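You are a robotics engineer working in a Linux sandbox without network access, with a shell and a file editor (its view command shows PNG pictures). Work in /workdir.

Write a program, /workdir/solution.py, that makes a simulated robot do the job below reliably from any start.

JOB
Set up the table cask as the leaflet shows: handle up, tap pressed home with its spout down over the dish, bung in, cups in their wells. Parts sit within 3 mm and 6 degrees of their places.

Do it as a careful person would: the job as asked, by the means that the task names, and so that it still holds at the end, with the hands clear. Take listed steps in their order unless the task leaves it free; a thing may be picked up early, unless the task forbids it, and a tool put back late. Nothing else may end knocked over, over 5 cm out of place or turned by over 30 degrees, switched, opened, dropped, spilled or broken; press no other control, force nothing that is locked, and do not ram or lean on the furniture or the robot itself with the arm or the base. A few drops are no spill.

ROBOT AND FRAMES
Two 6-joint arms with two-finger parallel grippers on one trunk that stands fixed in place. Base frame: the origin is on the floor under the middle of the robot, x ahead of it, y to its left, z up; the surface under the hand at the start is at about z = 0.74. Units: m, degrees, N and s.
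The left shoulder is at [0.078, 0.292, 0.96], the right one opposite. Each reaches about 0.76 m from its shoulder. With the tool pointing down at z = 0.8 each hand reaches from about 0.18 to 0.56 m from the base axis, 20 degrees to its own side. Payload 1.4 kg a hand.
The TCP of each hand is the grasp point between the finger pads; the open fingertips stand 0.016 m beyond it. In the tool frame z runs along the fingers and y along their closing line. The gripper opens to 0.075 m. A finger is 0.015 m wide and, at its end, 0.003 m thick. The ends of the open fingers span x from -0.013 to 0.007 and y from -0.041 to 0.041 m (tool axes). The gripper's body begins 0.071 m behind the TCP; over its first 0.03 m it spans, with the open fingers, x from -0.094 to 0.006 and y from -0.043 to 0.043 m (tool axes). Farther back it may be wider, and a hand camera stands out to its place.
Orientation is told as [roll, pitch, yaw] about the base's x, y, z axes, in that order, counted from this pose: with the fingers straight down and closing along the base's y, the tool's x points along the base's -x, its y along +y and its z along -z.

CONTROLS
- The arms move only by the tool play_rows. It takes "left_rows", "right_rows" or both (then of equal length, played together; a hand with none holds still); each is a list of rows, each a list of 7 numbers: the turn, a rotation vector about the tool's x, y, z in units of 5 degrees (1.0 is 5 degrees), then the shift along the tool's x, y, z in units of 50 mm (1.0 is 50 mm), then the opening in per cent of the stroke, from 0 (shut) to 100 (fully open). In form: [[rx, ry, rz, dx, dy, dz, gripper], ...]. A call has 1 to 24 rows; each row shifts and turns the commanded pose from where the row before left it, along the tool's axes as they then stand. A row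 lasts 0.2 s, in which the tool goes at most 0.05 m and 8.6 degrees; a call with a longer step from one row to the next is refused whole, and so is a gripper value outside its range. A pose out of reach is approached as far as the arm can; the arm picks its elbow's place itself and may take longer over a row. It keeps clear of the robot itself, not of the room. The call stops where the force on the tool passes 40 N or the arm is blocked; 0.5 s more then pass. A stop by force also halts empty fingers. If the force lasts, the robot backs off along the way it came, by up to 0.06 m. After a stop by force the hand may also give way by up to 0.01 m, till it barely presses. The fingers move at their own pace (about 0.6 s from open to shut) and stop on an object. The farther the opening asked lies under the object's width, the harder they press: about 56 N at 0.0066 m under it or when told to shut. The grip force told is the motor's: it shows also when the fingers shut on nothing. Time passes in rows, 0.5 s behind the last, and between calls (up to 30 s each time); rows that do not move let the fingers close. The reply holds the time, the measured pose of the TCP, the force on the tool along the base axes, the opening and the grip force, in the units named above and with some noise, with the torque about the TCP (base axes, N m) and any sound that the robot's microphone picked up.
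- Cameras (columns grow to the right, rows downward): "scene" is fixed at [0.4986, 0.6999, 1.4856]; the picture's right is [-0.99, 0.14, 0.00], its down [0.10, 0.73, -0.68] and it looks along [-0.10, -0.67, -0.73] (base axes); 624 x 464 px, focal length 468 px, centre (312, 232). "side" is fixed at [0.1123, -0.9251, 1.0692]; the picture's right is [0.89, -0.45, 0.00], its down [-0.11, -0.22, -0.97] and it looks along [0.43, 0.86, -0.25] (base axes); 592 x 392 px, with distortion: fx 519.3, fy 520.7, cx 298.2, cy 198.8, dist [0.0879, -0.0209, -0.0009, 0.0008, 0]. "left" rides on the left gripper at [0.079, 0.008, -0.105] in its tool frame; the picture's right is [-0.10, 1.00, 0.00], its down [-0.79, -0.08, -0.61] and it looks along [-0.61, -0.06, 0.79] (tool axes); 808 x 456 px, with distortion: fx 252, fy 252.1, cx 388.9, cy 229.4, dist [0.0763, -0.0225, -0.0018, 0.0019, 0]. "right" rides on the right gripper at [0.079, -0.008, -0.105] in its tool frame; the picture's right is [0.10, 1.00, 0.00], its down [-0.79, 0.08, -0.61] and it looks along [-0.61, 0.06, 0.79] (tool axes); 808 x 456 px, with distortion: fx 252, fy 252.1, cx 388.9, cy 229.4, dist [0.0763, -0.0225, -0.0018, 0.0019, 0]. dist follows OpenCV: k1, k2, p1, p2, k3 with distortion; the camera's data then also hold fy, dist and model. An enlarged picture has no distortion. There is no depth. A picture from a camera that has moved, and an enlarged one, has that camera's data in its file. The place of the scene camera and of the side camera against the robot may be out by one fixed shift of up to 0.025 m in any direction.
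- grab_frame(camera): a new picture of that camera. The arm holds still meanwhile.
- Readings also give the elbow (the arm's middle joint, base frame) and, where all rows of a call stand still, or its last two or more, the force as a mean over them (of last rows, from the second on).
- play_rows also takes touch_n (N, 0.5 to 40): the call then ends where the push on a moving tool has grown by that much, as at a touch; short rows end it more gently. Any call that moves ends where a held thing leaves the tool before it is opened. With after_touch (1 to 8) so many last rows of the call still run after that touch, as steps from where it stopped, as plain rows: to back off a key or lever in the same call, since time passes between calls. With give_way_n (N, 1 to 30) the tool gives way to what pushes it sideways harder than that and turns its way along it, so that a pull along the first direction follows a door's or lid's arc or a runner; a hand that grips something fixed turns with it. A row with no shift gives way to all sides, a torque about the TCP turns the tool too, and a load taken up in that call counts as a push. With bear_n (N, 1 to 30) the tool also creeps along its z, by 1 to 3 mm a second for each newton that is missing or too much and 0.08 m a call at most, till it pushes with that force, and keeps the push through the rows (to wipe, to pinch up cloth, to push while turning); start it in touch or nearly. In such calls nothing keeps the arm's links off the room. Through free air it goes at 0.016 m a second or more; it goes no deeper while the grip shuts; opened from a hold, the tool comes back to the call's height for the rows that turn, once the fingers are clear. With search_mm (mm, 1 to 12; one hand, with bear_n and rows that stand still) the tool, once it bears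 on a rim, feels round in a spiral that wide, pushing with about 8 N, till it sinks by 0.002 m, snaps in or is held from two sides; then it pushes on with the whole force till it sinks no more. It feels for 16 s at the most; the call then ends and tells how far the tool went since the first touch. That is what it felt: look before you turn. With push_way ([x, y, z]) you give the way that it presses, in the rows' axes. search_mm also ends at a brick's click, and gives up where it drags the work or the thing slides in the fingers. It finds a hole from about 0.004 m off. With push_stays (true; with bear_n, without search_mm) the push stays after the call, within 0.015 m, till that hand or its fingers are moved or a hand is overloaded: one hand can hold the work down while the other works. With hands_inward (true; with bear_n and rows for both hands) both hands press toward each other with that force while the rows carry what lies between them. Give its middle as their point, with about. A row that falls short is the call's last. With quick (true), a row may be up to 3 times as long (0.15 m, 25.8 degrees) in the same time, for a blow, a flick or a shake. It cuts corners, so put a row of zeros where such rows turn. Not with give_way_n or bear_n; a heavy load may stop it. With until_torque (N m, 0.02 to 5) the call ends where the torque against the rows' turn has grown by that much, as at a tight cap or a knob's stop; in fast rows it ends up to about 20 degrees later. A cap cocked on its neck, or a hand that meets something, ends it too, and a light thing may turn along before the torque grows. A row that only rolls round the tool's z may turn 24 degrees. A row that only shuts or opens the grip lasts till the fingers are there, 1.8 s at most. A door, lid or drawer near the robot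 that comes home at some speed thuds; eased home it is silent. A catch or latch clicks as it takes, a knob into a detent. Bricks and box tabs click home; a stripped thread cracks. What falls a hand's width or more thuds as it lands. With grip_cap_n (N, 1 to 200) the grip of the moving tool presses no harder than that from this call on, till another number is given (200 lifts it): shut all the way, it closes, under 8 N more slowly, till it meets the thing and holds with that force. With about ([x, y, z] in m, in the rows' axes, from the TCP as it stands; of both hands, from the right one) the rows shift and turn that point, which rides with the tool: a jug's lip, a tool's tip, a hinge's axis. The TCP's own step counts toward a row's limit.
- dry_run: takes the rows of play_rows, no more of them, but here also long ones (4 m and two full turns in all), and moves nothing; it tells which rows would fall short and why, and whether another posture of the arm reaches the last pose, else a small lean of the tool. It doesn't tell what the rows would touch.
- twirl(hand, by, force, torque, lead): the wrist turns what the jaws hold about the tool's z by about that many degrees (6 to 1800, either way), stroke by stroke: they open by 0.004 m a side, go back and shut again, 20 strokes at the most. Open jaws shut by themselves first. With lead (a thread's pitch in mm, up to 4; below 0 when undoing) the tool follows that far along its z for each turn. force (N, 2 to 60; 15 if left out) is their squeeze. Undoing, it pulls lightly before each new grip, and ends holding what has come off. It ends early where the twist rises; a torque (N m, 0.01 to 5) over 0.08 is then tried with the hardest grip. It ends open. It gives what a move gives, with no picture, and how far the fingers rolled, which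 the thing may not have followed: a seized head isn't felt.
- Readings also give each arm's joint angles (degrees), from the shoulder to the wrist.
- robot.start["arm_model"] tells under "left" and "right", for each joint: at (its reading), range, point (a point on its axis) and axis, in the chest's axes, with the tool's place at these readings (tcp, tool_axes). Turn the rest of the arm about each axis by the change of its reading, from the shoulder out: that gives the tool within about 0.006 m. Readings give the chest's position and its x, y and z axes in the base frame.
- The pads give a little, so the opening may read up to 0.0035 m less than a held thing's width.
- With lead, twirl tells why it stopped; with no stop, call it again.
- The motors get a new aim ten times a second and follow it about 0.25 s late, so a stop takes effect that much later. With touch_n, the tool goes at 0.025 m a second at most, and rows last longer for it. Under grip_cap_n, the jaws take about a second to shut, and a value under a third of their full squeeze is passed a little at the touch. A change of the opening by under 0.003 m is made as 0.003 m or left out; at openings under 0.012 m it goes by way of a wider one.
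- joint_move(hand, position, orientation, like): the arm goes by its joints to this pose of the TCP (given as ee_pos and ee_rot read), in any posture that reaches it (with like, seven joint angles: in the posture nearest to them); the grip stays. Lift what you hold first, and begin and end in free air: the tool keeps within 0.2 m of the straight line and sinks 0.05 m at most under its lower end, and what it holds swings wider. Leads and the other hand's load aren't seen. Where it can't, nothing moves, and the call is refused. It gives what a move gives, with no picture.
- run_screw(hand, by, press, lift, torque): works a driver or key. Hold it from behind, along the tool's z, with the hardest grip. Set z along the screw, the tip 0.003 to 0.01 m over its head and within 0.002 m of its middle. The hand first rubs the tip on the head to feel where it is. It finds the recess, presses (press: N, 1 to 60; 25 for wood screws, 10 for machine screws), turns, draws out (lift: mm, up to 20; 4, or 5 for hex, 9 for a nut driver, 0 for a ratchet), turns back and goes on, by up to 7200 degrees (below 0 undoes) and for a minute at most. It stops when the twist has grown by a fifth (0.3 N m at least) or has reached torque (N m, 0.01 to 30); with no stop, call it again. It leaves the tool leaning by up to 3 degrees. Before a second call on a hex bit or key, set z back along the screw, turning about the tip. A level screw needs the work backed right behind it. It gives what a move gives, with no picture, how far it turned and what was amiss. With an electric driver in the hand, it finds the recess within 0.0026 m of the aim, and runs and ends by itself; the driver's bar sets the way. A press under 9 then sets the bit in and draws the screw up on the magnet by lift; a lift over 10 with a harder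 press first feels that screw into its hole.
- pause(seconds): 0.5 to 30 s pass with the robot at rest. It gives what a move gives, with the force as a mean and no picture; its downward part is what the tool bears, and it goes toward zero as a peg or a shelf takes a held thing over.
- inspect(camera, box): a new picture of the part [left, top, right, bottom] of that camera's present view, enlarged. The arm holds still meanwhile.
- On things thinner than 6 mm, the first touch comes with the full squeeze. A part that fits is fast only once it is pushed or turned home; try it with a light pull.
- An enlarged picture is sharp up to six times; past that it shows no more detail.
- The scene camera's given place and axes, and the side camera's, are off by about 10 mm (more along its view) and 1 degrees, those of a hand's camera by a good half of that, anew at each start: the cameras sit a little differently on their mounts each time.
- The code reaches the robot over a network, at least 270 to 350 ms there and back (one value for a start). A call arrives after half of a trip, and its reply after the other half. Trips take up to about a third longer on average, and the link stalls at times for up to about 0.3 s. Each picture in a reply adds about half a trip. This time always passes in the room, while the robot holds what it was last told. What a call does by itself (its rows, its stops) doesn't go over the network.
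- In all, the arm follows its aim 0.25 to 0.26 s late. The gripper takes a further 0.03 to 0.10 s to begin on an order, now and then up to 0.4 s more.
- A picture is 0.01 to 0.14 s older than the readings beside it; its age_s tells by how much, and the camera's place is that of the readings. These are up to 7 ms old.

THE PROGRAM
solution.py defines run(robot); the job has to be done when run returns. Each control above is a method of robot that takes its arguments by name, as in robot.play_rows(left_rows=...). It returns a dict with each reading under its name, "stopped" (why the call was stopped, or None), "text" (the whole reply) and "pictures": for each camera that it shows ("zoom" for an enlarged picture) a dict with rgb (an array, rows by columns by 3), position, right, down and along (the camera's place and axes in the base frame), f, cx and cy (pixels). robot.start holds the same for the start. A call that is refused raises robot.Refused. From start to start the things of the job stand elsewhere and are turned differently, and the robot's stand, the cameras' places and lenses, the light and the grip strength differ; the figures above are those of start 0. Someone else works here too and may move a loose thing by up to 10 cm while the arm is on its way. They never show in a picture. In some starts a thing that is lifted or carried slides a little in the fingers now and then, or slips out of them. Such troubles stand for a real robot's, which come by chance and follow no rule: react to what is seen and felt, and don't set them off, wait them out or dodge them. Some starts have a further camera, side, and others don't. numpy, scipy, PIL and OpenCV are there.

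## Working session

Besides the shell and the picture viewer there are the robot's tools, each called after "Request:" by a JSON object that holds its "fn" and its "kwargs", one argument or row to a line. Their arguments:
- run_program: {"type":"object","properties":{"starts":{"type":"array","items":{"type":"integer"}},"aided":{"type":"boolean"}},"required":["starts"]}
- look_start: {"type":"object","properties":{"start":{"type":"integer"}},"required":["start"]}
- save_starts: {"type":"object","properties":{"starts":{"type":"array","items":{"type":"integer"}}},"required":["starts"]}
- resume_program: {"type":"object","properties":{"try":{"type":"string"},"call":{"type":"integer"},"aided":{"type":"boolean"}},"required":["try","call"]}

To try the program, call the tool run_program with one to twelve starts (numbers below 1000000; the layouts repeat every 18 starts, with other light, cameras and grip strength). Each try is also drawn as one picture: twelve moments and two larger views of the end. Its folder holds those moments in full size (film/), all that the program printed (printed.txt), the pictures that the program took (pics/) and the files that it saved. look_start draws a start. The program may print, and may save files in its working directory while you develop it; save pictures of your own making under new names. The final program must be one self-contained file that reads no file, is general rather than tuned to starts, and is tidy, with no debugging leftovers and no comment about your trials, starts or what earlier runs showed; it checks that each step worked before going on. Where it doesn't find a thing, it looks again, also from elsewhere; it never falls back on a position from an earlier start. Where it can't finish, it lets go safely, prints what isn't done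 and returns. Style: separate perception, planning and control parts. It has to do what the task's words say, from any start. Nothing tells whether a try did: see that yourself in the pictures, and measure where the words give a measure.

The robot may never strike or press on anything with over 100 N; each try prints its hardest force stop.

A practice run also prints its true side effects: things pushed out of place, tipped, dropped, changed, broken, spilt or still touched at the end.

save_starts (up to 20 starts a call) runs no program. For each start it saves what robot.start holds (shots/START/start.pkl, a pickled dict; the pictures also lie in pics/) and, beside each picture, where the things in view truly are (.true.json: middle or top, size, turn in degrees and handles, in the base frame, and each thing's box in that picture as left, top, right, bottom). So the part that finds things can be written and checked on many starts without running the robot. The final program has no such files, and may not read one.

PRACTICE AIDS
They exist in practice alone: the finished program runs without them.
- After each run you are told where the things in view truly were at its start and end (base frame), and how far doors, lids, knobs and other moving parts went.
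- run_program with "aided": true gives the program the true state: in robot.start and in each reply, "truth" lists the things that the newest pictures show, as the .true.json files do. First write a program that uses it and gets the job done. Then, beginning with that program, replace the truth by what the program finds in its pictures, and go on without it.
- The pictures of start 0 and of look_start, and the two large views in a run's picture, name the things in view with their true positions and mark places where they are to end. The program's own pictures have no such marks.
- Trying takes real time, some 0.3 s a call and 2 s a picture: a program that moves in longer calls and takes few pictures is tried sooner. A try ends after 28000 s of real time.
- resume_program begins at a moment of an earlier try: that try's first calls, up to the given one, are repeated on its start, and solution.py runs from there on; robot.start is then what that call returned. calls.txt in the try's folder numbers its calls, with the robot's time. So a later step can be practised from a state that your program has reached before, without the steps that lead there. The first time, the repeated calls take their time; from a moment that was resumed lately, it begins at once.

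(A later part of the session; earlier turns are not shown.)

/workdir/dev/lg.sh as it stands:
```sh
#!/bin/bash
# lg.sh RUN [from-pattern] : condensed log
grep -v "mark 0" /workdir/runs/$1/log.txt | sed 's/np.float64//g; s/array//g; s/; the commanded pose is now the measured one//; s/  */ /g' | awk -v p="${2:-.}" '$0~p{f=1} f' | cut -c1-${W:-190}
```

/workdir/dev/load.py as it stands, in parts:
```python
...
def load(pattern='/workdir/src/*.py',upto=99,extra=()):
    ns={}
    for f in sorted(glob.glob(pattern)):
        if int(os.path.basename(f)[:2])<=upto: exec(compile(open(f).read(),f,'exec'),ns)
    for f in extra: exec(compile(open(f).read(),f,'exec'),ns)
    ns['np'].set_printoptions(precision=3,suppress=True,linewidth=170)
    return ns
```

```bash
cd /workdir; cat src/45_eyes.py; grep -h "towed\|^.\{12\}TOW" runs/03[345]_start*/log.txt | cut -c1-140
```

```text
# ======================================================================================
# Perception: measuring things that are about where they are thought to be
# ======================================================================================

GOOD_MATCH, SURE_MATCH = 0.6, 0.82
UPSETS = [(0.03, 0.03, 0), (2, 2, 0), (8, 12, 0), (2, 2, 0.25)]
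GREAT_UPSETS = [(8, 12, 0), (14, 12, 0), (8, 25, 0.2), (15, 30, 0.2), (15, 30, 0)]
LANDMARKS = (PLINTH, CASK, SADDLE)
ANCHORS = (PLINTH, LEAFLET, CASK, RACK, BLOCK)
CUBE = np.array(list(itertools.product((-1, 1), repeat=3)))


class Eyes:
    def __init__(self, robot, world):
        self.robot, self.world, self.filter = robot, world, world.filter
        self.rng = np.random.default_rng(0)

    def zoom(self, camera, points=None):
        """A picture of these points of the room, or of all that the camera sees."""
        box_ = [0, 0, *map(int, camera.size)]
        if points is not None:
            box_ = camera.box_around(apply(inverse(camera.T), points))
        return Picture(self.robot.inspect(camera=camera.name, box=box_)['pictures']['zoom'])

    def find_mount(self, limb):
        """Learns how the hand's camera sits from the edges of its own empty fingers."""
        camera = self.world.hand_cameras[limb]
        fingers = finger_mesh(limb.opening, FINGER[3:])
        reach = apply(limb.T, fingers.ends.reshape(-1, 3))
        picture = self.zoom(camera, np.concatenate([reach + corner * 12 * MM for corner in CUBE]))
        guess = camera.mount.guess().inverse()
        fit = fit_mesh(fingers, picture, guess.T, self.filter.cov_of(guess), None, self.rng)
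        if fit and fit.match > GOOD_MATCH:
            self.filter.learn(guess, fit.T, fit.weight / 4, fit.pull / 4)
            return True
        return False

    def anchors(self):
        return [thing for thing in self.world.known() if thing.kind in ANCHORS and not thing.limb]

    def oriented(self, camera):
        """Whether it is well known where the things are as seen from this camera."""
        anchors = self.anchors()
        if not anchors:
            return True
        guess = camera.guess().inverse() @ anchors[0].guess()
        R = guess.T[:3, :3]
        return np.trace((R @ self.filter.cov_of(guess)[:3, :3] @ R.T)[:2, :2]) < (7 * MM) ** 2

    def orient(self, camera, picture):
        """Finds a camera's place from all the large things at once. Tells whether it could."""
        anchors = self.anchors()
        if anchors and not self.oriented(camera):
            first = anchors[0]
            meshes = [thing.kind.mesh.moved(inverse(first.T) @ thing.T) for thing in anchors]
            guess = camera.guess().inverse() @ first.guess()
            fits = [fit_mesh(sum(meshes[1:], meshes[0]), picture, guess.T, self.filter.cov_of(guess) * widen,
                             self.world.screens(camera)(*anchors), self.rng) for widen in (1, 1, 2.5)]
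            fit = max(filter(None, fits), key=lambda fit: fit.merit, default=None)
            if fit is None or fit.match < GOOD_MATCH or fit.outline.length < 500:
                return False
            self.filter.learn(guess, fit.T, np.linalg.inv(spread(3, 0.6)))
        for thing in anchors:
            if thing.kind in LANDMARKS:
                self.track(thing, [(camera, picture)], UPSETS[:1])
        return self.oriented(camera)

    def outline(self, thing, camera, picture, screen):
        """The thing's outline in a picture, or None where too little of it is in sight."""
        T = inverse(camera.T) @ thing.T
        points = apply(T, thing.kind.points)
        if not np.any(picture.holds(picture.project(points)) & (points[:, 2] > 0)):
            return None
        outline = Outline(thing.kind.mesh, T, picture, screen)
        enough = outline.length > 90 and outline.share > (0.3 if thing.kind.radius < 0.04 else 0.08)
        return outline if enough else None

    def measure(self, thing, shots):
        """Learns from a thing in some pictures. Gives how well it then matches them, or None."""
        for camera, picture in shots:
            screen = self.world.screens(camera)(thing)
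            if self.outline(thing, camera, picture, screen):
                guess = camera.guess().inverse() @ thing.guess()
                fit = fit_mesh(thing.kind.mesh, picture, guess.T, self.filter.cov_of(guess), screen, self.rng)
                if fit and fit.match > GOOD_MATCH:
                    self.filter.learn(guess, fit.T, fit.weight, fit.pull)
        found = np.array(list(self.matches(thing, shots).values()))
        return float(np.average(found[:, 0], weights=np.minimum(found[:, 1], 600))) if len(found) else None

    def matches(self, thing, shots):
        """For each camera that shows a thing, the share of its outline that is on edges, and its length."""
        found = {}
        for camera, picture in shots:
            outline = self.outline(thing, camera, picture, self.world.screens(camera)(thing))
            if outline:
                found[camera] = edge_match(picture, outline), outline.length
        return found

    def track(self, thing, shots, upsets):
        """Measures a thing that may have been upset. Gives how well it matches: 0 if lost, None if unseen.

        Each upset is its shift and turn, and how far the arms' joints are off (millimetres, degrees).
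        """
        before = kept = self.filter.save()
        best = 0
        for *upset, wander in upsets:
            if wander and best:
                break
            self.filter.restore(before)
            thing.loosen(*upset)
            for limb in self.world.limbs:
                self.filter.loosen(limb.wander, np.eye(6) * (wander * DEG) ** 2)
            match = self.measure(thing, shots)
            if match is None:
                break
            if match > max(best + 0.04, GOOD_MATCH):
                best, kept = match, self.filter.save()
            if best > SURE_MATCH:
                break
        self.filter.restore(kept)
        return best if best or match is not None else None

    def in_sight(self, camera, thing, view=None):
        """The share of a thing that a camera sees, or would see from the pose view."""
        points = apply(inverse(camera.T if view is None else view) @ thing.T, thing.kind.points)
        return np.mean(camera.holds(points) & ~self.world.screens(camera, view)(thing).hides(points))

    def shots(self, thing, spot=None, cameras=None, rim=14 * MM):
        """A close picture of a thing, and of the point spot, from each camera that sees the thing."""
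        shots = []
        for camera in self.world.cameras if cameras is None else cameras:
            if self.oriented(camera) and self.in_sight(camera, thing) > 0.15:
                guess = camera.guess().inverse() @ thing.guess()
                room = rim + 2.5 * np.sqrt(np.trace(self.filter.cov_of(guess)[:3, :3]))
                points = apply(thing.T, thing.kind.points)
                if spot is not None:
                    points = np.r_[points, spot + CUBE * 12 * MM]
                shots.append((camera, self.zoom(camera, np.concatenate([points + c * room for c in unit(CUBE)]))))
        return shots

    def look(self, thing, **options):
        """Measures a thing and the large ones about it. Gives those that don't match their places."""
        shots = self.shots(thing, **options)
        others = [other for other in self.world.known() if other.kind in LANDMARKS and not other.goes_with(thing)]
        strayed = [other for other in others if self.track(other, shots, UPSETS[:2]) == 0]
        return [thing] * (self.track(thing, shots, UPSETS) == 0) + strayed

    def try_places(self, thing, places, cov, rim):
        """Measures a thing from each of these places on its base. Of good matches, keeps the one that explains most."""
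        shots = self.shots(thing, rim=rim)
        before = self.filter.save()
        best = 0, before
        for place in places:
            self.filter.restore(before)
            thing.place.value = place
            self.filter.loosen(thing.place, cov)
            if (self.measure(thing, shots) or 0) > GOOD_MATCH:
                evidence = sum((2 * match - 1) * length for match, length in self.matches(thing, shots).values())
                best = max(best, (evidence, self.filter.save()), key=lambda tried: tried[0])
        self.filter.restore(best[1])
        return best[1] is not before

    def find_handle(self, cask):
        """Tries the cask in every turn about its axis, and end for end, since its body matches in all of them."""
        turns = spin(Z, np.arange(0, 360, 18) * DEG)
        turns = np.r_[turns, at(0, 0, 140) @ spin(Y, np.pi) @ turns]
        turns = turns[apply(cask.T @ turns, CASK.points)[..., 2].min(1) > TABLE_Z - 6 * MM]
        self.try_places(cask, cask.place.value @ turns, spread((2, 2, 0.5), (0, 0, 6)), 45 * MM)

    def find_in_hand(self, thing):
        """Looks for a held thing that has slid in the jaws, or has swung about their closing line."""
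        if self.track(thing, self.shots(thing, rim=40 * MM), GREAT_UPSETS):
            return True
        swings = shift(PAD) @ spin(Y, np.arange(-90, 91, 12) * DEG) @ shift(-PAD)
        return self.try_places(thing, swings @ thing.place.value, spread(4, 5), 30 * MM + thing.kind.radius / 2)
  57     60 TOW saddle rack [ 0.2  0.1  0.   0.  -0.  18. ] left 0.012
  85    147 towed saddle rack [ 0.2  0.1 18. ] got [ 0.5  1.7 17.7]
  46     54 TOW saddle rack [ -0.6 -18.5   0.2  -0.    0.  -18. ] left 0.012
  74    142 towed saddle rack [ -0.6 -18.5 -18. ] got [ -0.1 -14.9 -18.8]
  65     77 TOW plinth [ 29.5 -26.9  -0.2  -0.    0.   17.8] left 0.0135
  98    169 towed plinth [ 29.5 -26.9  17.8] got [ 31.8 -26.5  19.4]
  98    169 TOW saddle rack [ -1.3  -0.2  -0.1   0.1   0.  -23.3] left 0.015
 125    244 towed saddle rack [ -1.3  -0.2 -23.3] got [ -2.6  -4.  -23.3]
  87    134 TOW plinth [ 19.5  -0.7  -0.    0.    0.  -18. ] left 0.0135
 119    226 towed plinth [ 19.5  -0.7 -18. ] got [ 14.3  -4.7 -17.8]
 119    226 TOW saddle rack [-16.9   0.7  -0.    0.   -0.  -23. ] left 0.013000000000000001
 145    297 towed saddle rack [-16.9   0.7 -23. ] got [-14.6  -3.6 -22.5]
  77     89 TOW saddle rack [ 0.1 -0.7 -0.  -0.   0.  18. ] left 0.012
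 107    186 towed saddle rack [ 0.1 -0.7 18. ] got [ 1.1  2.4 18.1]
  55     66 TOW saddle rack [ -0.3 -17.5  -0.   -0.   -0.  -18.1] left 0.012
  89    167 towed saddle rack [ -0.3 -17.5 -18.1] got [ -0.5 -21.9 -20. ]
  58     70 TOW saddle rack [  0.  -19.    0.2   0.    0.   12. ] left 0.012
  93    177 towed saddle rack [  0. -19.  12.] got [ -0.5 -22.3  13.6]
  64     76 TOW saddle rack [  0.   -0.7  -0.   -0.    0.  -18. ] left 0.012
  93    173 towed saddle rack [  0.   -0.7 -18. ] got [ -1.7   1.9 -17.6]
  62     73 TOW saddle rack [-0.3 37.3 -0.1  0.   0.  22.9] left 0.018000000000000002
  93    174 towed saddle rack [-0.3 37.3 22.9] got [ 0.2 32.5 23.6]
  55     64 TOW plinth [-14.7 -11.5  -0.    0.   -0.   17.8] right 0.0135
  88    160 towed plinth [-14.7 -11.5  17.8] got [-3.  -9.5 15.9]
  68     99 TOW saddle rack [-14.5 -12.8  -0.    0.    0.  -18.3] left 0.012
  95    186 towed saddle rack [-14.5 -12.8 -18.3] got [-13.  -10.  -18.3]
  54     65 TOW plinth [ -0.4  -0.2   0.   -0.   -0.  -12. ] right 0.0135
  86    155 towed plinth [ -0.4  -0.2 -12. ] got [-10.1   1.7 -10.7]
  59     73 TOW plinth [ 29.2 -25.7  -0.1  -0.    0.   23. ] left 0.0135
  92    169 towed plinth [ 29.2 -25.7  23. ] got [ 31.1 -22.   22.7]
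  92    169 TOW saddle rack [  0.9   0.4  -0.1  -0.   -0.  -23.1] left 0.015
 119    245 towed saddle rack [  0.9   0.4 -23.1] got [ -0.5   3.6 -22.4]
  83    120 TOW plinth [ 19.4  -0.4  -0.   -0.    0.  -17.9] left 0.0135
 117    223 towed plinth [ 19.4  -0.4 -17.9] got [ 14.2  -5.  -18.1]
 117    223 TOW saddle rack [-17.4   0.2  -0.   -0.   -0.  -23. ] left 0.013000000000000001
 143    296 towed saddle rack [-17.4   0.2 -23. ] got [-15.9  -2.5 -23.9]
  84    135 TOW saddle rack [ 0.2  0.4 -0.  -0.  -0.  18. ] left 0.012
 113    233 towed saddle rack [ 0.2  0.4 18. ] got [-0.3 -1.2 18.1]
  59     72 TOW saddle rack [ 13.7 -13.1  -0.   -0.    0.   17.8] left 0.012
  87    161 towed saddle rack [ 13.7 -13.1  17.8] got [13.2 -9.8 18.2]
  62     77 TOW plinth [ 37.6  -2.6   0.   -0.   -0.  -17.9] left 0.0135
  77    138 TOW plinth [ 41.8 -70.9   0.7  -0.    0.1 -17.4] left 0.0135
 103    218 towed plinth [ 41.8 -70.9 -17.4] got [ 39.4 -74.  -16.9]
 103    218 TOW saddle rack [ 0.8  0.8 -0.   0.  -0.  18.1] left 0.012
 125    273 towed saddle rack [ 0.8  0.8 18.1] got [ 0.1  1.3 17.4]
  65     84 TOW plinth [  0.4  -0.8   0.    0.    0.  -12. ] left 0.0135
  93    172 towed plinth [  0.4  -0.8 -12. ] got [ -2.5  -0.8 -10.4]
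  93    172 TOW saddle rack [ -1.6  -1.4  -0.1  -0.1  -0.  -22.8] left 0.012
 118    258 towed saddle rack [ -1.6  -1.4 -22.8] got [ -0.1   1.4 -22.5]
  69     90 TOW saddle rack [-0.2 -0.6  0.   0.  -0.  18.1] left 0.012
  97    178 towed saddle rack [-0.2 -0.6 18.1] got [-1.7  2.3 18.4]
  62     77 TOW plinth [-38.2  -0.4   0.2   0.   -0.   12.1] left 0.0135
  95    170 towed plinth [-38.2  -0.4  12.1] got [-36.5  -6.3  12.8]
  95    170 TOW saddle rack [-0.6 -1.2  0.5  0.1 -0.  23. ] left 0.012
 121    239 towed saddle rack [-0.6 -1.2 23. ] got [ 0.8 -3.  22.9]
  52     61 TOW saddle rack [ 0.3  0.6  0.1  0.  -0.  12. ] left 0.012
  81    157 towed saddle rack [ 0.3  0.6 12. ] got [ 2.3  3.6 11.6]
  64     83 TOW saddle rack [ -0.2   0.3  -0.1   0.    0.  -23. ] left 0.012
  93    188 towed saddle rack [ -0.2   0.3 -23. ] got [  2.7  -1.3 -22.4]
  60     77 TOW plinth [-38.1  -4.7   0.   -0.   -0.   18. ] left 0.0135
  93    173 towed plinth [-38.1  -4.7  18. ] got [-33.9  -9.6  17.8]
  93    173 TOW saddle rack [  0.2  -1.2   0.   -0.    0.  -23.1] left 0.012
 119    244 towed saddle rack [  0.2  -1.2 -23.1] got [  0.3  -0.5 -23.1]
  55     70 TOW saddle rack [-0.  -0.8  0.   0.   0.  11.7] left 0.012
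  84    171 towed saddle rack [-0.  -0.8 11.7] got [ 0.8  1.2 11.6]
  49     63 TOW saddle rack [-12.6 -13.8  -0.    0.    0.  -23. ] left 0.012
  79    164 towed saddle rack [-12.6 -13.8 -23. ] got [-11.2 -11.5 -23.4]
  63     79 TOW saddle rack [ 1.1 35.7  0.7 -0.   0.  23.2] left 0.018000000000000002
 100    196 towed saddle rack [ 1.1 35.7 23.2] got [-1.1 13.7 14.5]
 243    497 TOW saddle rack [ 7.7 18.9  0.9 -0.2  0.1  8.6] left 0.022
 283    604 towed saddle rack [ 7.7 18.9  8.6] got [ 9.3 17.1  9.2]
  54     71 TOW plinth [-14.9 -11.6   0.    0.   -0.   17.9] right 0.0135
  87    170 towed plinth [-14.9 -11.6  17.9] got [ -5.2 -11.7  15.8]
  54     71 TOW saddle rack [-14.  -13.1  -0.   -0.   -0.  -18. ] left 0.012
  82    158 towed saddle rack [-14.  -13.1 -18. ] got [-12.5  -9.7 -18. ]
 231    416 TOW plinth [  0.   -0.1   0.    0.    0.  -12. ] right 0.0135
 261    498 towed plinth [  0.   -0.1 -12. ] got [ -9.2   1.1 -10.5]
  81    118 TOW plinth [ 29.7 -28.7  -0.2  -0.    0.   17.9] left 0.0135
 111    223 towed plinth [ 29.7 -28.7  17.9] got [ 28.  -24.4  17.3]
 111    223 TOW saddle rack [  0.5   1.5  -0.    0.1   0.1 -23.2] left 0.015
 138    306 towed saddle rack [  0.5   1.5 -23.2] got [ -0.5  -2.4 -22.7]
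  78    129 TOW plinth [ 19.2  -1.1  -0.   -0.    0.  -18. ] left 0.0135
 110    221 towed plinth [ 19.2  -1.1 -18. ] got [ 13.6  -5.1 -17.8]
 110    221 TOW saddle rack [ 17.5  -0.4  -0.   -0.    0.  -23. ] left 0.013000000000000001
 136    291 towed saddle rack [ 17.5  -0.4 -23. ] got [ 15.3   3.  -22.6]
 101    167 TOW saddle rack [-0.1  0.2 -0.  -0.  -0.  18. ] left 0.012
 129    275 towed saddle rack [-0.1  0.2 18. ] got [ 2.5  3.7 17.6]
  56     72 TOW saddle rack [-13.7  13.   -0.   -0.    0.   18. ] left 0.012
  85    166 towed saddle rack [-13.7  13.   18. ] got [-11.2   9.4  18. ]
```

```bash
cd /workdir; ls runs/035_start74/pics | head -5; python - <<'E'
import json,glob
for f in sorted(glob.glob('/workdir/runs/035_start74/pics/*.json')):
    n=f.split('/')[-1]
    k=int(n.split('_')[0])
    if 'true' in n: continue
    if 68<=k<=100:
        d=json.load(open(f)); print(n,d.get('position'),d.get('along'))
E
sed -n 1,122p src/20_robot.py | head -130
```

```text
000_left.json
000_left.png
000_right.json
000_right.png
000_scene.json
069_zoom.json [0.2311, -0.1456, 1.8011] [0.1748, 0.0538, -0.9831]
070_zoom.json [0.1067, -0.7887, 1.2187] [0.3315, 0.8394, -0.4307]
071_zoom.json [0.1784, 0.4785, 1.0866] [0.6129, -0.0491, -0.7887]
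072_zoom.json [0.37, -0.3222, 1.1198] [0.8497, 0.1456, -0.5069]
073_zoom.json [0.2311, -0.1456, 1.8011] [0.1748, 0.0538, -0.9831]
075_zoom.json [0.1067, -0.7887, 1.2187] [0.3315, 0.8394, -0.4307]
076_zoom.json [0.1784, 0.4785, 1.0866] [0.6131, -0.049, -0.7885]
077_zoom.json [0.3708, -0.3229, 1.12] [0.8512, 0.1442, -0.5047]
085_zoom.json [0.2311, -0.1456, 1.8011] [0.1748, 0.0538, -0.9831]
086_zoom.json [0.1067, -0.7887, 1.2187] [0.3315, 0.8394, -0.4307]
087_zoom.json [0.6066, 0.3571, 0.9119] [0.0511, -0.8964, -0.4402]
089_zoom.json [0.6071, 0.3404, 0.8808] [0.0403, -0.9034, -0.4268]


# ======================================================================================
# The robot's model
# ======================================================================================

JOINT_AXES = np.array([Z, Y, Y, Y, X, Z])
JOINT_STEPS = np.array([(0, 0, 0), (20, 0, 0), (0, 0, 264), (-60, 0, 245), (0, 0, 74), (0, 0, 0)]) * MM
TOOL_STEP = at(44, 0, 166.3)
JOINT_LOW = np.array([-140, -86, 19, -87, -82, -117]) * DEG
JOINT_HIGH = np.array([140, 116, 173, 87, 82, 117]) * DEG
LINK_MASSES = [(1, 1.24, (0, 0, 0.13)), (2, 0.85, (-0.054, 0, 0.12)), (3, 0.46, (0, 0, 0.054)),
               (4, 0.35, (0.03, 0, 0)), (5, 0.6, (0, 0, 0.07))]
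STIFFNESS = np.array([80, 80, 80, 10, 10, 10])
GRAVITY = -9.81 * Z
STROKE = 75 * MM
FINGERTIP = 15 * MM
PAD = 9 * MM * Z


def link_frames(q):
    """Frames of the six links and of the tool, from the arm's base; q may be a stack."""
    frames = [np.eye(4)]
    for axis, step, angle in zip(JOINT_AXES, JOINT_STEPS, np.moveaxis(q, -1, 0)):
        frames.append(frames[-1] @ pose(turn(np.multiply.outer(angle, axis)), step))
    return np.stack(frames[1:] + [frames[-1] @ TOOL_STEP], -3)


def joint_angles(tool):
    """Joint angles, elbow up, for a tool pose from the arm's base; NaN where it is too far."""
    R = tool[..., :3, :3]
    wrist = tool[..., :3, 3] - R @ TOOL_STEP[:3, 3]
    heading = np.arctan2(wrist[..., 1], wrist[..., 0])
    M = turn(np.multiply.outer(-heading, Z)) @ R
    pitch = np.arctan2(M[..., 0, 2], M[..., 2, 2]) % (2 * np.pi)
    upper, fore, short = norm(JOINT_STEPS[2:5])
    out = norm(wrist[..., :2]) - JOINT_STEPS[1, 0] - short * np.sin(pitch)
    up = wrist[..., 2] - short * np.cos(pitch)
    cosine = (out ** 2 + up ** 2 - upper ** 2 - fore ** 2) / (2 * upper * fore)
    bend = np.arccos(np.where(abs(cosine) <= 1, cosine, np.nan))
    shoulder = np.arctan2(out, up) - np.arctan2(fore * np.sin(bend), upper + fore * np.cos(bend))
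    elbow = bend + np.arctan2(-JOINT_STEPS[3, 0], JOINT_STEPS[3, 2])
    return np.stack([heading, shoulder, elbow, pitch - shoulder - elbow,
                     -np.arcsin(np.clip(M[..., 1, 2], -1, 1)), np.arctan2(M[..., 1, 0], M[..., 1, 1])], -1)


def jacobian(frames, point):
    """Shift of a point of the hand and turn of the hand for each joint, in the frames' axes."""
    axes = np.einsum('...jab,jb->...ja', frames[..., :6, :3, :3], JOINT_AXES)
    levers = np.asarray(point)[..., None, :] - frames[..., :6, :3, 3]
    return np.swapaxes(np.concatenate([np.cross(axes, levers), axes], -1), -1, -2)


def joint_torques(frames, point, force):
    """Torques that a force on a point of the hand puts on the joints."""
    return np.einsum('...ij,...i->...j', jacobian(frames, point)[..., :3, :], force)


def own_weight(frames):
    torques = 0
    for link, mass, centre in LINK_MASSES:
        point = frames[..., link, :3, :3] @ centre + frames[..., link, :3, 3]
        torques = torques + joint_torques(frames, point, mass * GRAVITY) * (np.arange(6) <= link)
    return torques


# A finger's sections in the tool's frame: z, its x range, its y range beyond half the opening.
FINGER = np.array([(-66, -94, 7, 4, 24), (-58, -94, 7, 4, 24), (-51.7, -75, 6.7, 3.3, 23.8),
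                   (-43.3, -56.5, 6.5, 2.8, 20.7), (-12, -29.3, 6.5, 0.8, 7.5),
                   (5, -14, 6.3, 0, 4.5), (14.9, -4.2, 6.4, 0, 2.7)])
CARRIAGE = box((-94, -48, -87), (7, 48, -58)).blank()


def finger_mesh(opening, sections=FINGER):
    """Both fingers, with a crease along the inner edge that faces the hand's camera."""
    half = opening / 2 / MM
    meshes = []
    for side, crease in ((1, 1), (-1, 2)):
        rings = []
        for z, x0, x1, inner, outer in sections:
            y0, y1 = sorted([side * (half + inner), side * (half + outer)])
            rings.append([(x0, y0, z), (x1, y0, z), (x1, y1, z), (x0, y1, z)])
        meshes.append(loft(rings))
        meshes[-1].crease[crease:-4:4] = True
    return meshes[0] + meshes[1]


def finger_points():
    """Points on the faces of each finger of a shut hand."""
    points = []
    for z in (15, 11, 6, 1, -5, -11, -17, -23, -30, -37, -44, -51, -58):
        x0, x1, inner, outer = (np.interp(z, FINGER[:, 0], column) for column in FINGER.T[1:])
        count = 2 + int((x1 - x0) / (6 + (15 - z) / 20))
        points += [(x, y, z) for x in np.linspace(x0, x1, count) for y in (inner, outer)]
    return {side: np.array(points) * [MM, side * MM, MM] for side in (1, -1)}


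FINGER_POINTS = finger_points()

# Balls (x, y, z, radius) that cover the arm, for each of its frames.
ARM_BALLS = {
    1: [(0, 0, z, 48 if z in (0, 264) else 38) for z in range(0, 265, 44)],
    2: [(-35, 0, 20, 42)] + [(-60, 0, z, 36) for z in range(45, 246, 40)],
    3: [(0, 0, 0, 44), (-57, 0, 74, 40), (-30, 0, 45, 36), (25, 0, 55, 28)],
    4: [(0, 0, 0, 38), (0, 0, 30, 35)],
    6: [(-44, 0, -105, 35), (-88, 0, -100, 22)]
       + [(x, 0, -118, 11) for x in (0, 20, 40, 60)]
       + [(x, y, z, 6) for x, z in ((98.5, -118.5), (90.3, -108), (79, -116.5), (87.3, -127.3)) for y in (-15, 0, 15)]
       + [(x, y, -75, 15) for x in (-84, -58, -30, -4) for y in (-37, -13, 13, 37)],
}
ARM_BALLS = {link: np.array(balls) * MM for link, balls in ARM_BALLS.items()}
BALL_RADII = np.concatenate([balls[:, 3] for balls in ARM_BALLS.values()])
BALL_LINKS = np.array([link for link, balls in ARM_BALLS.items() for _ in balls])
SHADOW_RADII = BALL_RADII + 12 * MM * (BALL_LINKS < 3)
SLAB = box((-90, -450, 790), (170, 450, 856))
TRUNK = Kind('trunk', SLAB, [box((-90, -460, 780), (180, 460, 866)), rod((0, 0, 800), (0, 0, 1700), 45, 12)]
             + [rod((60, y, 800), (60, y, 890), 55, 12) for y in (-300, 300)])


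def ball_centres(frames):
    return np.concatenate([apply(frames[..., link, :, :], balls[:, :3])
                           for link, balls in ARM_BALLS.items()], -2)
```

```bash
cd /workdir; cat src/40_world.py
```

```text
# ======================================================================================
# Perception: one Kalman filter for where the cameras, the hands and the things truly are
# ======================================================================================

class Guess:
    """An uncertain pose. slope tells its small motion for each number of the filter."""

    __array_ufunc__ = None

    def __init__(self, T, slope):
        self.T, self.slope = T, slope

    def __matmul__(self, other):
        if isinstance(other, Guess):
            return Guess(self.T @ other.T, adjoint(inverse(other.T)) @ self.slope + other.slope)
        return Guess(self.T @ other, adjoint(inverse(other)) @ self.slope)

    def inverse(self):
        return Guess(inverse(self.T), -adjoint(self.T) @ self.slope)


class Block:
    """Six numbers of the filter, which correct a pose or six joint angles."""

    def __init__(self, value, first):
        self.value = value
        self.span = slice(first, first + 6)
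        self.slope = np.eye(6, Filter.SIZE, first)

    def guess(self):
        return Guess(self.value, self.slope)

    def correct(self, step):
        self.value = self.value @ twist_pose(step) if self.value.ndim == 2 else self.value + step


class Filter:
    SIZE = 6 * 28
    FIT_FLOOR = spread(0.12, 0.06)

    def __init__(self):
        self.cov = np.zeros((self.SIZE, self.SIZE))
        self.blocks = []

    def add(self, value, cov):
        self.blocks.append(Block(value, 6 * len(self.blocks)))
        self.reset(self.blocks[-1], value, cov)
        return self.blocks[-1]

    def reset(self, block, value, cov):
        block.value = value
        self.cov[block.span] = self.cov[:, block.span] = 0
        self.cov[block.span, block.span] = cov

    def assign(self, block, guess):
        rows = guess.slope @ self.cov
        block.value = guess.T
        self.cov[block.span], self.cov[:, block.span] = rows, rows.T
        self.cov[block.span, block.span] = rows @ guess.slope.T

    def loosen(self, block, cov):
        self.cov[block.span, block.span] += cov

    def fade(self, block, kept, deviation):
        """Keeps a share of each of a block's numbers and lets the rest be drawn anew."""
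        block.value = block.value * kept
        self.cov[block.span] *= kept[:, None]
        self.cov[:, block.span] *= kept
        self.loosen(block, np.diag((1 - kept ** 2) * deviation ** 2))

    def save(self):
        return self.cov.copy(), [block.value for block in self.blocks]

    def restore(self, state):
        self.cov = state[0].copy()
        for block, value in zip(self.blocks, state[1]):
            block.value = value

    def cov_of(self, guess):
        return guess.slope @ self.cov @ guess.slope.T

    def learn(self, guess, T, weight, pull=np.zeros(6)):
        """Takes in that the guessed pose was found at T, with weight and pull as in Fit."""
        damp = np.linalg.inv(np.eye(6) + weight @ self.FIT_FLOOR)
        pull = damp @ (weight @ pose_twist(inverse(guess.T) @ T) + pull)
        weight = damp @ weight
        shared = self.cov @ guess.slope.T
        gain = shared @ np.linalg.inv(np.eye(6) + weight @ guess.slope @ shared)
        step = gain @ pull
        self.cov -= gain @ weight @ shared.T
        self.cov = (self.cov + self.cov.T) / 2
        for block in self.blocks:
            block.correct(step[block.span])


LEANS = pose(turn(np.concatenate([[np.zeros(3)]] + [BEVELS * a * DEG for a in (0.5, 1, 2, 3, 4.5, 6)])))


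class Limb:
    """What is known about one arm: its readings, and how its true pose differs from them.

    aim are the joint angles that the motors were last told. Under a motor's torque its link stands
    off the reading, by some backlash (play) and in proportion to the torque (give). The wrist's
    offsets (zero) hardly shift a hand that points down, so the base is taken to stand off against them.
    """

    PLAY_TORQUE = np.array([0.17, 0.17, 0.17, 0.06, 0.04, 0.04])
    WANDER = np.array([0.08, 0.06, 0.06, 0.14, 0.14, 0.1]) * DEG

    def __init__(self, name, filter_, start):
        def angles(values, deviations):
            return filter_.add(np.array(values) * DEG, np.diag(np.array(deviations) * DEG) ** 2)

        self.name, self.filter = name, filter_
        self.sign = 1 if name == 'right' else -1
        points = start['arm_model'][name]['point']
        self.root = shift(np.round(np.add(start['chest position'], [*points[0][:2], points[1][2]]), 3))
        self.base = filter_.add(self.root @ spin(Y, -0.9 * DEG), spread((3, 3, 1.5), (0.25, 0.3, 0.25)))
        self.zero = angles([0, 0.4, 0.15, 0, 0, 0], [0.4, 0.4, 0.4, 2.8, 1.8, 2.2])
        down = link_frames(np.array([0, 0, 90, 90, 0, 0]) * DEG)
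        shifts = jacobian(down, down[6, :3, 3]) * np.outer(np.arange(6) < 3, np.arange(6) >= 3)
        filter_.assign(self.base, Guess(self.base.value, self.base.slope - shifts @ self.zero.slope))
        self.play = angles([0.25, 0, 0, 0.1, 0.13, 0.06], [0.1, 0.03, 0.03, 0.05, 0.06, 0.05])
        self.give = angles([0.02, 0.045, 0.01, 0.25, 0.24, 0.2], [0.02, 0.02, 0.02, 0.12, 0.12, 0.12])
        self.wander = angles(np.zeros(6), self.WANDER / DEG)
        self.held = None
        self.aim = self.reading = self.read(start)
        self.torques = own_weight(link_frames(self.reading))
        self.opening = start[name + '_grip_width']

    def read_tool(self, reply):
        R = Rotation.from_euler('xyz', reply[self.name + '_ee_rot'], degrees=True).as_matrix()
        return pose(R * [-1, 1, -1], reply[self.name + '_ee_pos'])

    def read(self, reply):
        """Joint angles as read, made finer with the reading of the tool's place."""
        a = reply[self.name + '_joint angles']
        q = np.array([self.sign * a[0], a[1], a[3], a[4], self.sign * (a[5] - 90), self.sign * a[6]]) * DEG
        frames = self.root @ link_frames(q)
        J = jacobian(frames, frames[6, :3, 3])[:3]
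        miss = np.subtract(reply[self.name + '_ee_pos'], frames[6, :3, 3])
        return q + J.T @ np.linalg.solve(J @ J.T + 0.05 ** 2 * np.eye(3), miss)

    def as_told(self, q):
        """Joint angles in the form that the robot tells them in."""
        a = q / DEG
        return [self.sign * a[0], a[1], 0.0, a[2], a[3], self.sign * a[4] + 90, self.sign * a[5]]

    def note(self, reply):
        reading = self.read(reply)
        torques = own_weight(link_frames(reading)) - STIFFNESS * (self.aim - reading)
        change = (norm(reading - self.reading) / (40 * DEG)
                  + (self.sag(torques) - self.sag(self.torques)) ** 2 / (0.5 * DEG) ** 2)
        self.filter.fade(self.wander, np.exp(-change), self.WANDER)
        self.reading, self.torques = reading, torques
        self.opening = reply[self.name + '_grip_width']

    def sag(self, torques):
        return self.give.value * torques + self.play.value * np.tanh(torques / self.PLAY_TORQUE)

    def error(self, torques):
        """True joint angles less their readings, while the motors bear these torques."""
        return self.zero.value + self.wander.value + self.sag(torques)

    @property
    def q(self):
        return self.reading + self.error(self.torques)

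    def stretch(self, q):
        """The arm's level heading, how far its base stands off along it, and how much farther it can reach."""
        heading = np.cos(q[..., :1]) * X + np.sin(q[..., :1]) * Y
        bend = q[..., 2] - self.zero.value[2] - JOINT_LOW[2]
        return heading, heading @ (self.base.value - self.root)[:3, 3], 0.065 * bend * (abs(bend) + 10 * DEG)

    def shortfall(self, q):
        """Near its full stretch an arm whose base stands off gets less far than its angles say."""
        heading, off, reserve = self.stretch(q)
        return heading * (0.12 * off ** 2 / np.maximum(reserve - 0.3 * off + 2 * MM, 4 * MM))[..., None]

    def frames(self, q=None):
        q = self.q if q is None else q
        return (shift(-self.shortfall(q)) @ self.base.value)[..., None, :, :] @ link_frames(q)

    @property
    def T(self):
        return self.frames()[6]

    def guess(self):
        frames = link_frames(self.q)
        J = adjoint(pose(frames[6, :3, :3].T)) @ jacobian(frames, frames[6, :3, 3])
        slope = (self.zero.slope + self.wander.slope + self.torques[:, None] * self.give.slope
                 + np.tanh(self.torques / self.PLAY_TORQUE)[:, None] * self.play.slope)
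        return self.base.guess() @ Guess(inverse(self.base.value) @ self.T, J @ slope)

    def solve(self, tool):
        """True joint angles for true tool poses."""
        return joint_angles(inverse(self.base.value) @ tool)

    def margin(self, q):
        """How far the joints are from their limits; below zero where q can't be reached.

        The last degrees of the elbow count less, since they add so little reach. The wrist has to
        keep off the first joint's axis.
        """
        _, off, reserve = self.stretch(q)
        reserve = 4.3 * (reserve - np.maximum(off, -0.3 * off))
        q = q - self.zero.value
        pitches = np.cumsum(q[..., 1:4], -1)
        out = np.sin(pitches) @ JOINT_STEPS[2:5, 2] + np.cos(pitches) @ JOINT_STEPS[2:5, 0]
        limits = np.minimum(q + np.minimum(self.zero.value, 0) - JOINT_LOW,
                            JOINT_HIGH - q - np.maximum(self.zero.value, 0)).min(-1)
        return np.nan_to_num(np.min([limits, reserve, 5 * (out - 50 * MM)], 0), nan=-1)

    def reach(self, tools, point=np.zeros(3)):
        """Joint angles for tool poses, which lean a little about a point where they have to."""
        tools = tools[..., None, :, :] @ shift(point) @ LEANS @ shift(-point)
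        q = self.solve(tools)
        for _ in range(2):
            q = self.solve(shift(np.nan_to_num(self.shortfall(q))) @ tools)
        first = np.argmax(self.margin(q) > 0, -1)
        return np.take_along_axis(q, first[..., None, None], -2)[..., 0, :]


class Thing:
    """A thing whose place is given from its base: the room (None), a hand, or a thing that bears it.

    tumbled tells that it has fallen or been knocked, so that it may lie in any way; fumbled, that it
    did not go in as it is held. A thing that stands in a hole of its base has a socket: its place
    there, and the covariance of its play.
    """

    PLAY = {SADDLE: spread((0.2, 0.5, 0.3), (4, 0.3, 0.3)), DISH: spread((0.7, 0.7, 0.3), (0.4, 0.4, 0.01)),
            CUP: spread((1.1, 1.1, 0.3), (0.4, 0.4, 0.01)), BUNG: spread((0.3, 0.3, 0.5), (1, 1, 0.01)),
            TAP: spread(0.3, (1, 1, 2))}

    def __init__(self, kind, filter_):
        self.kind, self.filter = kind, filter_
        self.place = filter_.add(np.eye(4), np.zeros((6, 6)))
        self.known = self.tumbled = self.fumbled = False
        self.base = self.socket = None
        self.widths_tried = []
        self.dead_ends = 0

    def guess(self):
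        return self.place.guess() if self.base is None else self.base.guess() @ self.place.guess()

    @property
    def T(self):
        return self.place.value if self.base is None else self.base.T @ self.place.value

    @property
    def middle(self):
        return apply(self.T, self.kind.middle)

    @property
    def limb(self):
        return self.base if isinstance(self.base, Limb) else None

    def goes_with(self, other):
        return other in (self, self.base) or isinstance(self.base, Thing) and self.base.goes_with(other)

    def own_cov(self, T, shifts, turns):
        """Covariance of a motion about the middle along the axes that T is given in."""
        A = adjoint(inverse(T) @ shift(apply(T, self.kind.middle)))
        cov = A @ spread(shifts, turns) @ A.T
        if self.kind.round:
            cov[5] = cov[:, 5] = 0
        return cov

    def put(self, T, shifts, turns):
        """Starts afresh from the pose T; the deviations are in millimetres and degrees."""
        self.set_on(None)
        self.known = True
        self.filter.reset(self.place, T, self.own_cov(T, shifts, turns))

    def mount(self, base, place, shifts, turns):
        """Starts afresh from a place on the thing base."""
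        self.set_on(base)
        self.known = base.known
        self.filter.reset(self.place, place, self.own_cov(place, shifts, turns))

    def lodge(self, place):
        """Notes that the thing stands in the hole at this place of its base."""
        self.socket = place @ spin(Z, yaw_of(inverse(place) @ self.place.value)), self.PLAY[self.kind]
        self.filter.learn(self.place.guess(), self.socket[0], np.linalg.inv(self.socket[1]))

    def loosen(self, shift_, turn_):
        """Allows for a move of about so many millimetres and degrees.

        On the table it is a level one, a large one in a hand keeps between the jaws, and in a
        socket it keeps within the play.
        """
        if self.socket and shift_ >= 1:
            return self.filter.reset(self.place, *self.socket)
        shifts, turns = ((1, 1, 0.05), (0.05, 0.05, 1)) if self.base is None else (1, 1)
        if self.limb and shift_ > 4:
            shifts, turns = (1, 0.2, 1), (0.4, 1.5, 0.4)
        self.filter.loosen(self.place, self.own_cov(self.place.value, np.multiply(shift_, shifts),
                                                    np.multiply(turn_, turns)))

    def set_on(self, base):
        guess = self.guess()
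        self.filter.assign(self.place, guess if base is None else base.guess().inverse() @ guess)
        if self.limb:
            self.limb.held = None
        self.base, self.socket, self.fumbled = base, None, False
        if self.limb:
            self.limb.held = self


class Camera:
    def __init__(self, name, data, filter_, limb=None, limb_told=np.eye(4)):
        self.name, self.limb = name, limb
        self.size = np.array(data['rgb'].shape[1::-1])
        self.f, self.centre = data['f'], np.array([data['cx'], data['cy']])
        self.bend = data.get('dist', (0, 0))[:2]
        told = inverse(limb_told) @ Picture(data).told
        self.mount = filter_.add(told, spread(5, 0.5) if limb else spread((16, 16, 20), 0.8))

    def guess(self):
        return self.mount.guess() if self.limb is None else self.limb.guess() @ self.mount.guess()

    @property
    def T(self):
        return self.mount.value if self.limb is None else self.limb.T @ self.mount.value

    def pixels(self, points):
        """Where points in the camera's frame are in its whole picture."""
        xy = points[..., :2] / np.maximum(points[..., 2:], 0.01)
        r2 = np.minimum(np.sum(xy ** 2, -1, keepdims=True), 3)
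        return xy * (1 + self.bend[0] * r2 + self.bend[1] * r2 ** 2) * self.f + self.centre

    def holds(self, points):
        pixels = self.pixels(points)
        return np.all((pixels > 0) & (pixels < self.size), -1) & (points[..., 2] > 0.03)

    def box_around(self, points):
        """The least sharp box of the picture's own shape around points in the camera's frame."""
        pixels = np.clip(self.pixels(points), 0, self.size)
        low, high = pixels.min(0), pixels.max(0)
        size = np.floor(self.size * np.clip(((high - low) / self.size).max(), 1 / 6, 1))
        corner = np.floor(np.clip((low + high - size) / 2, 0, self.size - size))
        return [int(v) for v in (*corner, *(corner + size))]


class World:
    KIT = [PLINTH, LEAFLET, CASK, RACK, BLOCK, SADDLE, SADDLE, CUP, CUP, CUP, CUP, DISH, TAP, BUNG]

    def __init__(self, start):
        self.filter = Filter()
        self.limbs = [Limb(name, self.filter, start) for name in ('left', 'right')]
        self.hand_cameras = {limb: Camera(limb.name, start['pictures'][limb.name], self.filter, limb,
                                          limb.read_tool(start)) for limb in self.limbs}
        self.fixed_cameras = [Camera(name, start['pictures'][name], self.filter)
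                              for name in ('scene', 'side') if name in start['pictures']]
        self.cameras = self.fixed_cameras + list(self.hand_cameras.values())
        self.things = [Thing(kind, self.filter) for kind in self.KIT]
        for saddle, place in zip(self.all(SADDLE), RACK_SEATS):
            saddle.mount(self.one(RACK), place, 0.3, 1)
            saddle.lodge(place)

    def all(self, kind):
        return [thing for thing in self.things if thing.kind is kind]

    def one(self, kind):
        return self.all(kind)[0]

    def known(self):
        return [thing for thing in self.things if thing.known]

    def riders(self, thing):
        """All that a thing or a hand bears."""
        return [other for other in self.things if other is not thing and other.goes_with(thing)]

    @contextlib.contextmanager
    def imagined(self):
        """Within this, things can be put elsewhere in thought."""
        state, bases = self.filter.save(), [(thing.base, thing.socket, thing.known) for thing in self.things]
        held = [limb.held for limb in self.limbs]
        try:
            yield
        finally:
            self.filter.restore(state)
            for thing, (base, socket, known) in zip(self.things, bases):
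                thing.base, thing.socket, thing.known = base, socket, known
            for limb, thing in zip(self.limbs, held):
                limb.held = thing

    def other(self, limb):
        return self.limbs[self.limbs[0] is limb]

    def screens(self, camera, view=None):
        """A function that gives all that stands before the camera, some things left out.

        With view, a hand camera's pose, its own arm is left out too.
        """
        C = inverse(camera.T if view is None else view)
        triangles = {thing: apply(C @ thing.T, thing.kind.mesh.triangles) for thing in self.known()}
        triangles[TRUNK] = apply(C, TRUNK.mesh.triangles)
        balls = []
        for limb in self.limbs:
            own = limb is camera.limb
            frames = C @ limb.frames()
            hand = finger_mesh(limb.opening + 2 * MM * (limb.held is not None)) + CARRIAGE
            triangles[limb] = apply(inverse(camera.mount.value) if own else frames[6], hand.triangles)
            if not own or view is None:
                balls.append(np.c_[ball_centres(frames), SHADOW_RADII][BALL_LINKS < (3 if own else 7)])

        def screen(*without):
            return Screen(np.concatenate([t for key, t in triangles.items() if key not in without]),
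                          np.concatenate(balls))
        return screen
```

```bash
cd /workdir; for f in runs/03[345]_start*/log.txt; do awk -v F=${f#runs/} '/TOW saddle rack/{on=1} /towed|TROUBLE/{on=0} on&&/track saddle rack main/{print F, $0}' $f; done | sed 's/  */ /g' | cut -c1-150; dev/lg.sh 035_start73 | grep -B6 -A8 "missed" | head -40; dev/lg.sh 035_start76 | grep -B6 -A8 "missed" | head -40
```

```text
033_start44/log.txt 107 186 track saddle rack main 0.69 ['scene', 'side', 'left'] [-0.1 0.1 -0. 0. 0. -0. ]
035_start74/log.txt 84 170 track saddle rack main 0.97 ['scene', 'side', 'left'] [-1.8 -3.5 1.4 -1. 0.2 -1.6]
035_start74/log.txt 90 181 track saddle rack main 0.86 ['scene', 'side', 'left'] [-10.4 -15.1 1.6 -0.9 0.4 -9.3]
035_start74/log.txt 95 189 track saddle rack main 0.85 ['scene', 'side', 'left'] [-16. -30.3 1.2 -0.9 0.6 -8.9]
035_start74/log.txt 267 581 track saddle rack main 0.97 ['scene', 'side', 'left'] [-1.3 -7.3 1.4 -0.7 0.4 -1. ]
 381 893 FILL tap [0.457 0.056 0.844]
 381 893 plan ('left', 'A', (24.0), 18, ([ 9., 2., 11.]), ([-1. , -0.2, -0. ])) 9s
 401 947 picked 17.3 16.7 [ 0.9 0.1 1.7 -0.3 0.1 -0.1]
 401 947 plan ('left', 'A', (19.7), 19, ([ 8., 1., 12.]), ([-1. , -0.2, 0. ])) 2s
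 404 954 put down tap air [ 0.5 2.7 -4.3 0.5 -1. -0.9]
 404 954 plan ('right', '', (11.6), 18, ([ 0., 0., 43.]), ([ 0. , -0.2, -1. ])) 2s
 419 1000 missed? soft None want 18.0 opening 22.8 [-2.1 -0.1 8.1 2.7 -0.3 -0. ]
 419 1000 TROUBLE the tap is not where it was @ ['bring', 'pick', 'grasp']
 425 1006 find_in_hand True [-0.2 0.2 -0.3 -0.1 -0.1 -0.3]
 425 1006 FILL tap [0.457 0.056 0.844]
 425 1006 plan ('right', '', (13.1), 18, ([ 0., 0., 43.]), ([-0. , -0.2, -1. ])) 2s
 442 1039 picked None 16.7 [ 0.1 -0.1 0.5 -0. -0.2 -0.2]
 442 1039 plan ('right', '', (9.7), 19, ([ 0., 0., 43.]), ([-0. , -0.2, -1. ])) 1s
 479 1136 line_up J1 5 rocks 0.29 seen 0.26
 480 1142 helper left most 24 [ 0. -0.8 -0.6] pusher 77
 307 718 FILL tap [0.425 0.11 0.844]
 307 718 plan ('left', 'A', (24.2), 18, ([ 9., 2., 12.]), ([-1. , -0.2, -0.2])) 9s
 330 788 picked 17.4 16.6 [-1.3 0.3 -0.8 0.9 -0.6 -0.7]
 330 788 plan ('left', 'A', (19.0), 19, ([10., 2., 11.]), ([-1. , -0.2, -0.2])) 2s
 334 800 put down tap air [ 3.4 -0.7 -0.6 -0. -0.7 -0. ]
 334 800 plan ('right', '', (10.9), 18, ([-0., -2., 42.]), ([ 0. , -0.3, -1. ])) 2s
 349 846 missed? soft None want 18.0 opening 22.6 [-1. 0.1 8.5 1.8 0.4 1. ]
 349 846 TROUBLE the tap is not where it was @ ['bring', 'pick', 'grasp']
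 355 852 find_in_hand True [-0.3 0.5 -0.4 0.4 0.2 -0.4]
 355 852 FILL tap [0.425 0.11 0.845]
 355 852 plan ('right', '', (12.4), 18, ([-0., -2., 42.]), ([ 0. , -0.3, -1. ])) 1s
 374 896 picked None 16.6 [ 0.4 -0.3 0.3 -0.2 -0.5 0.8]
 374 896 plan ('right', '', (8.6), 19, ([ 0., -2., 42.]), ([-0. , -0.3, -1. ])) 2s
 411 999 line_up J1 8 rocks 0.43 seen 0.86
 416 1008 line_up J1 1 rocks 0.18 seen 0.07
```

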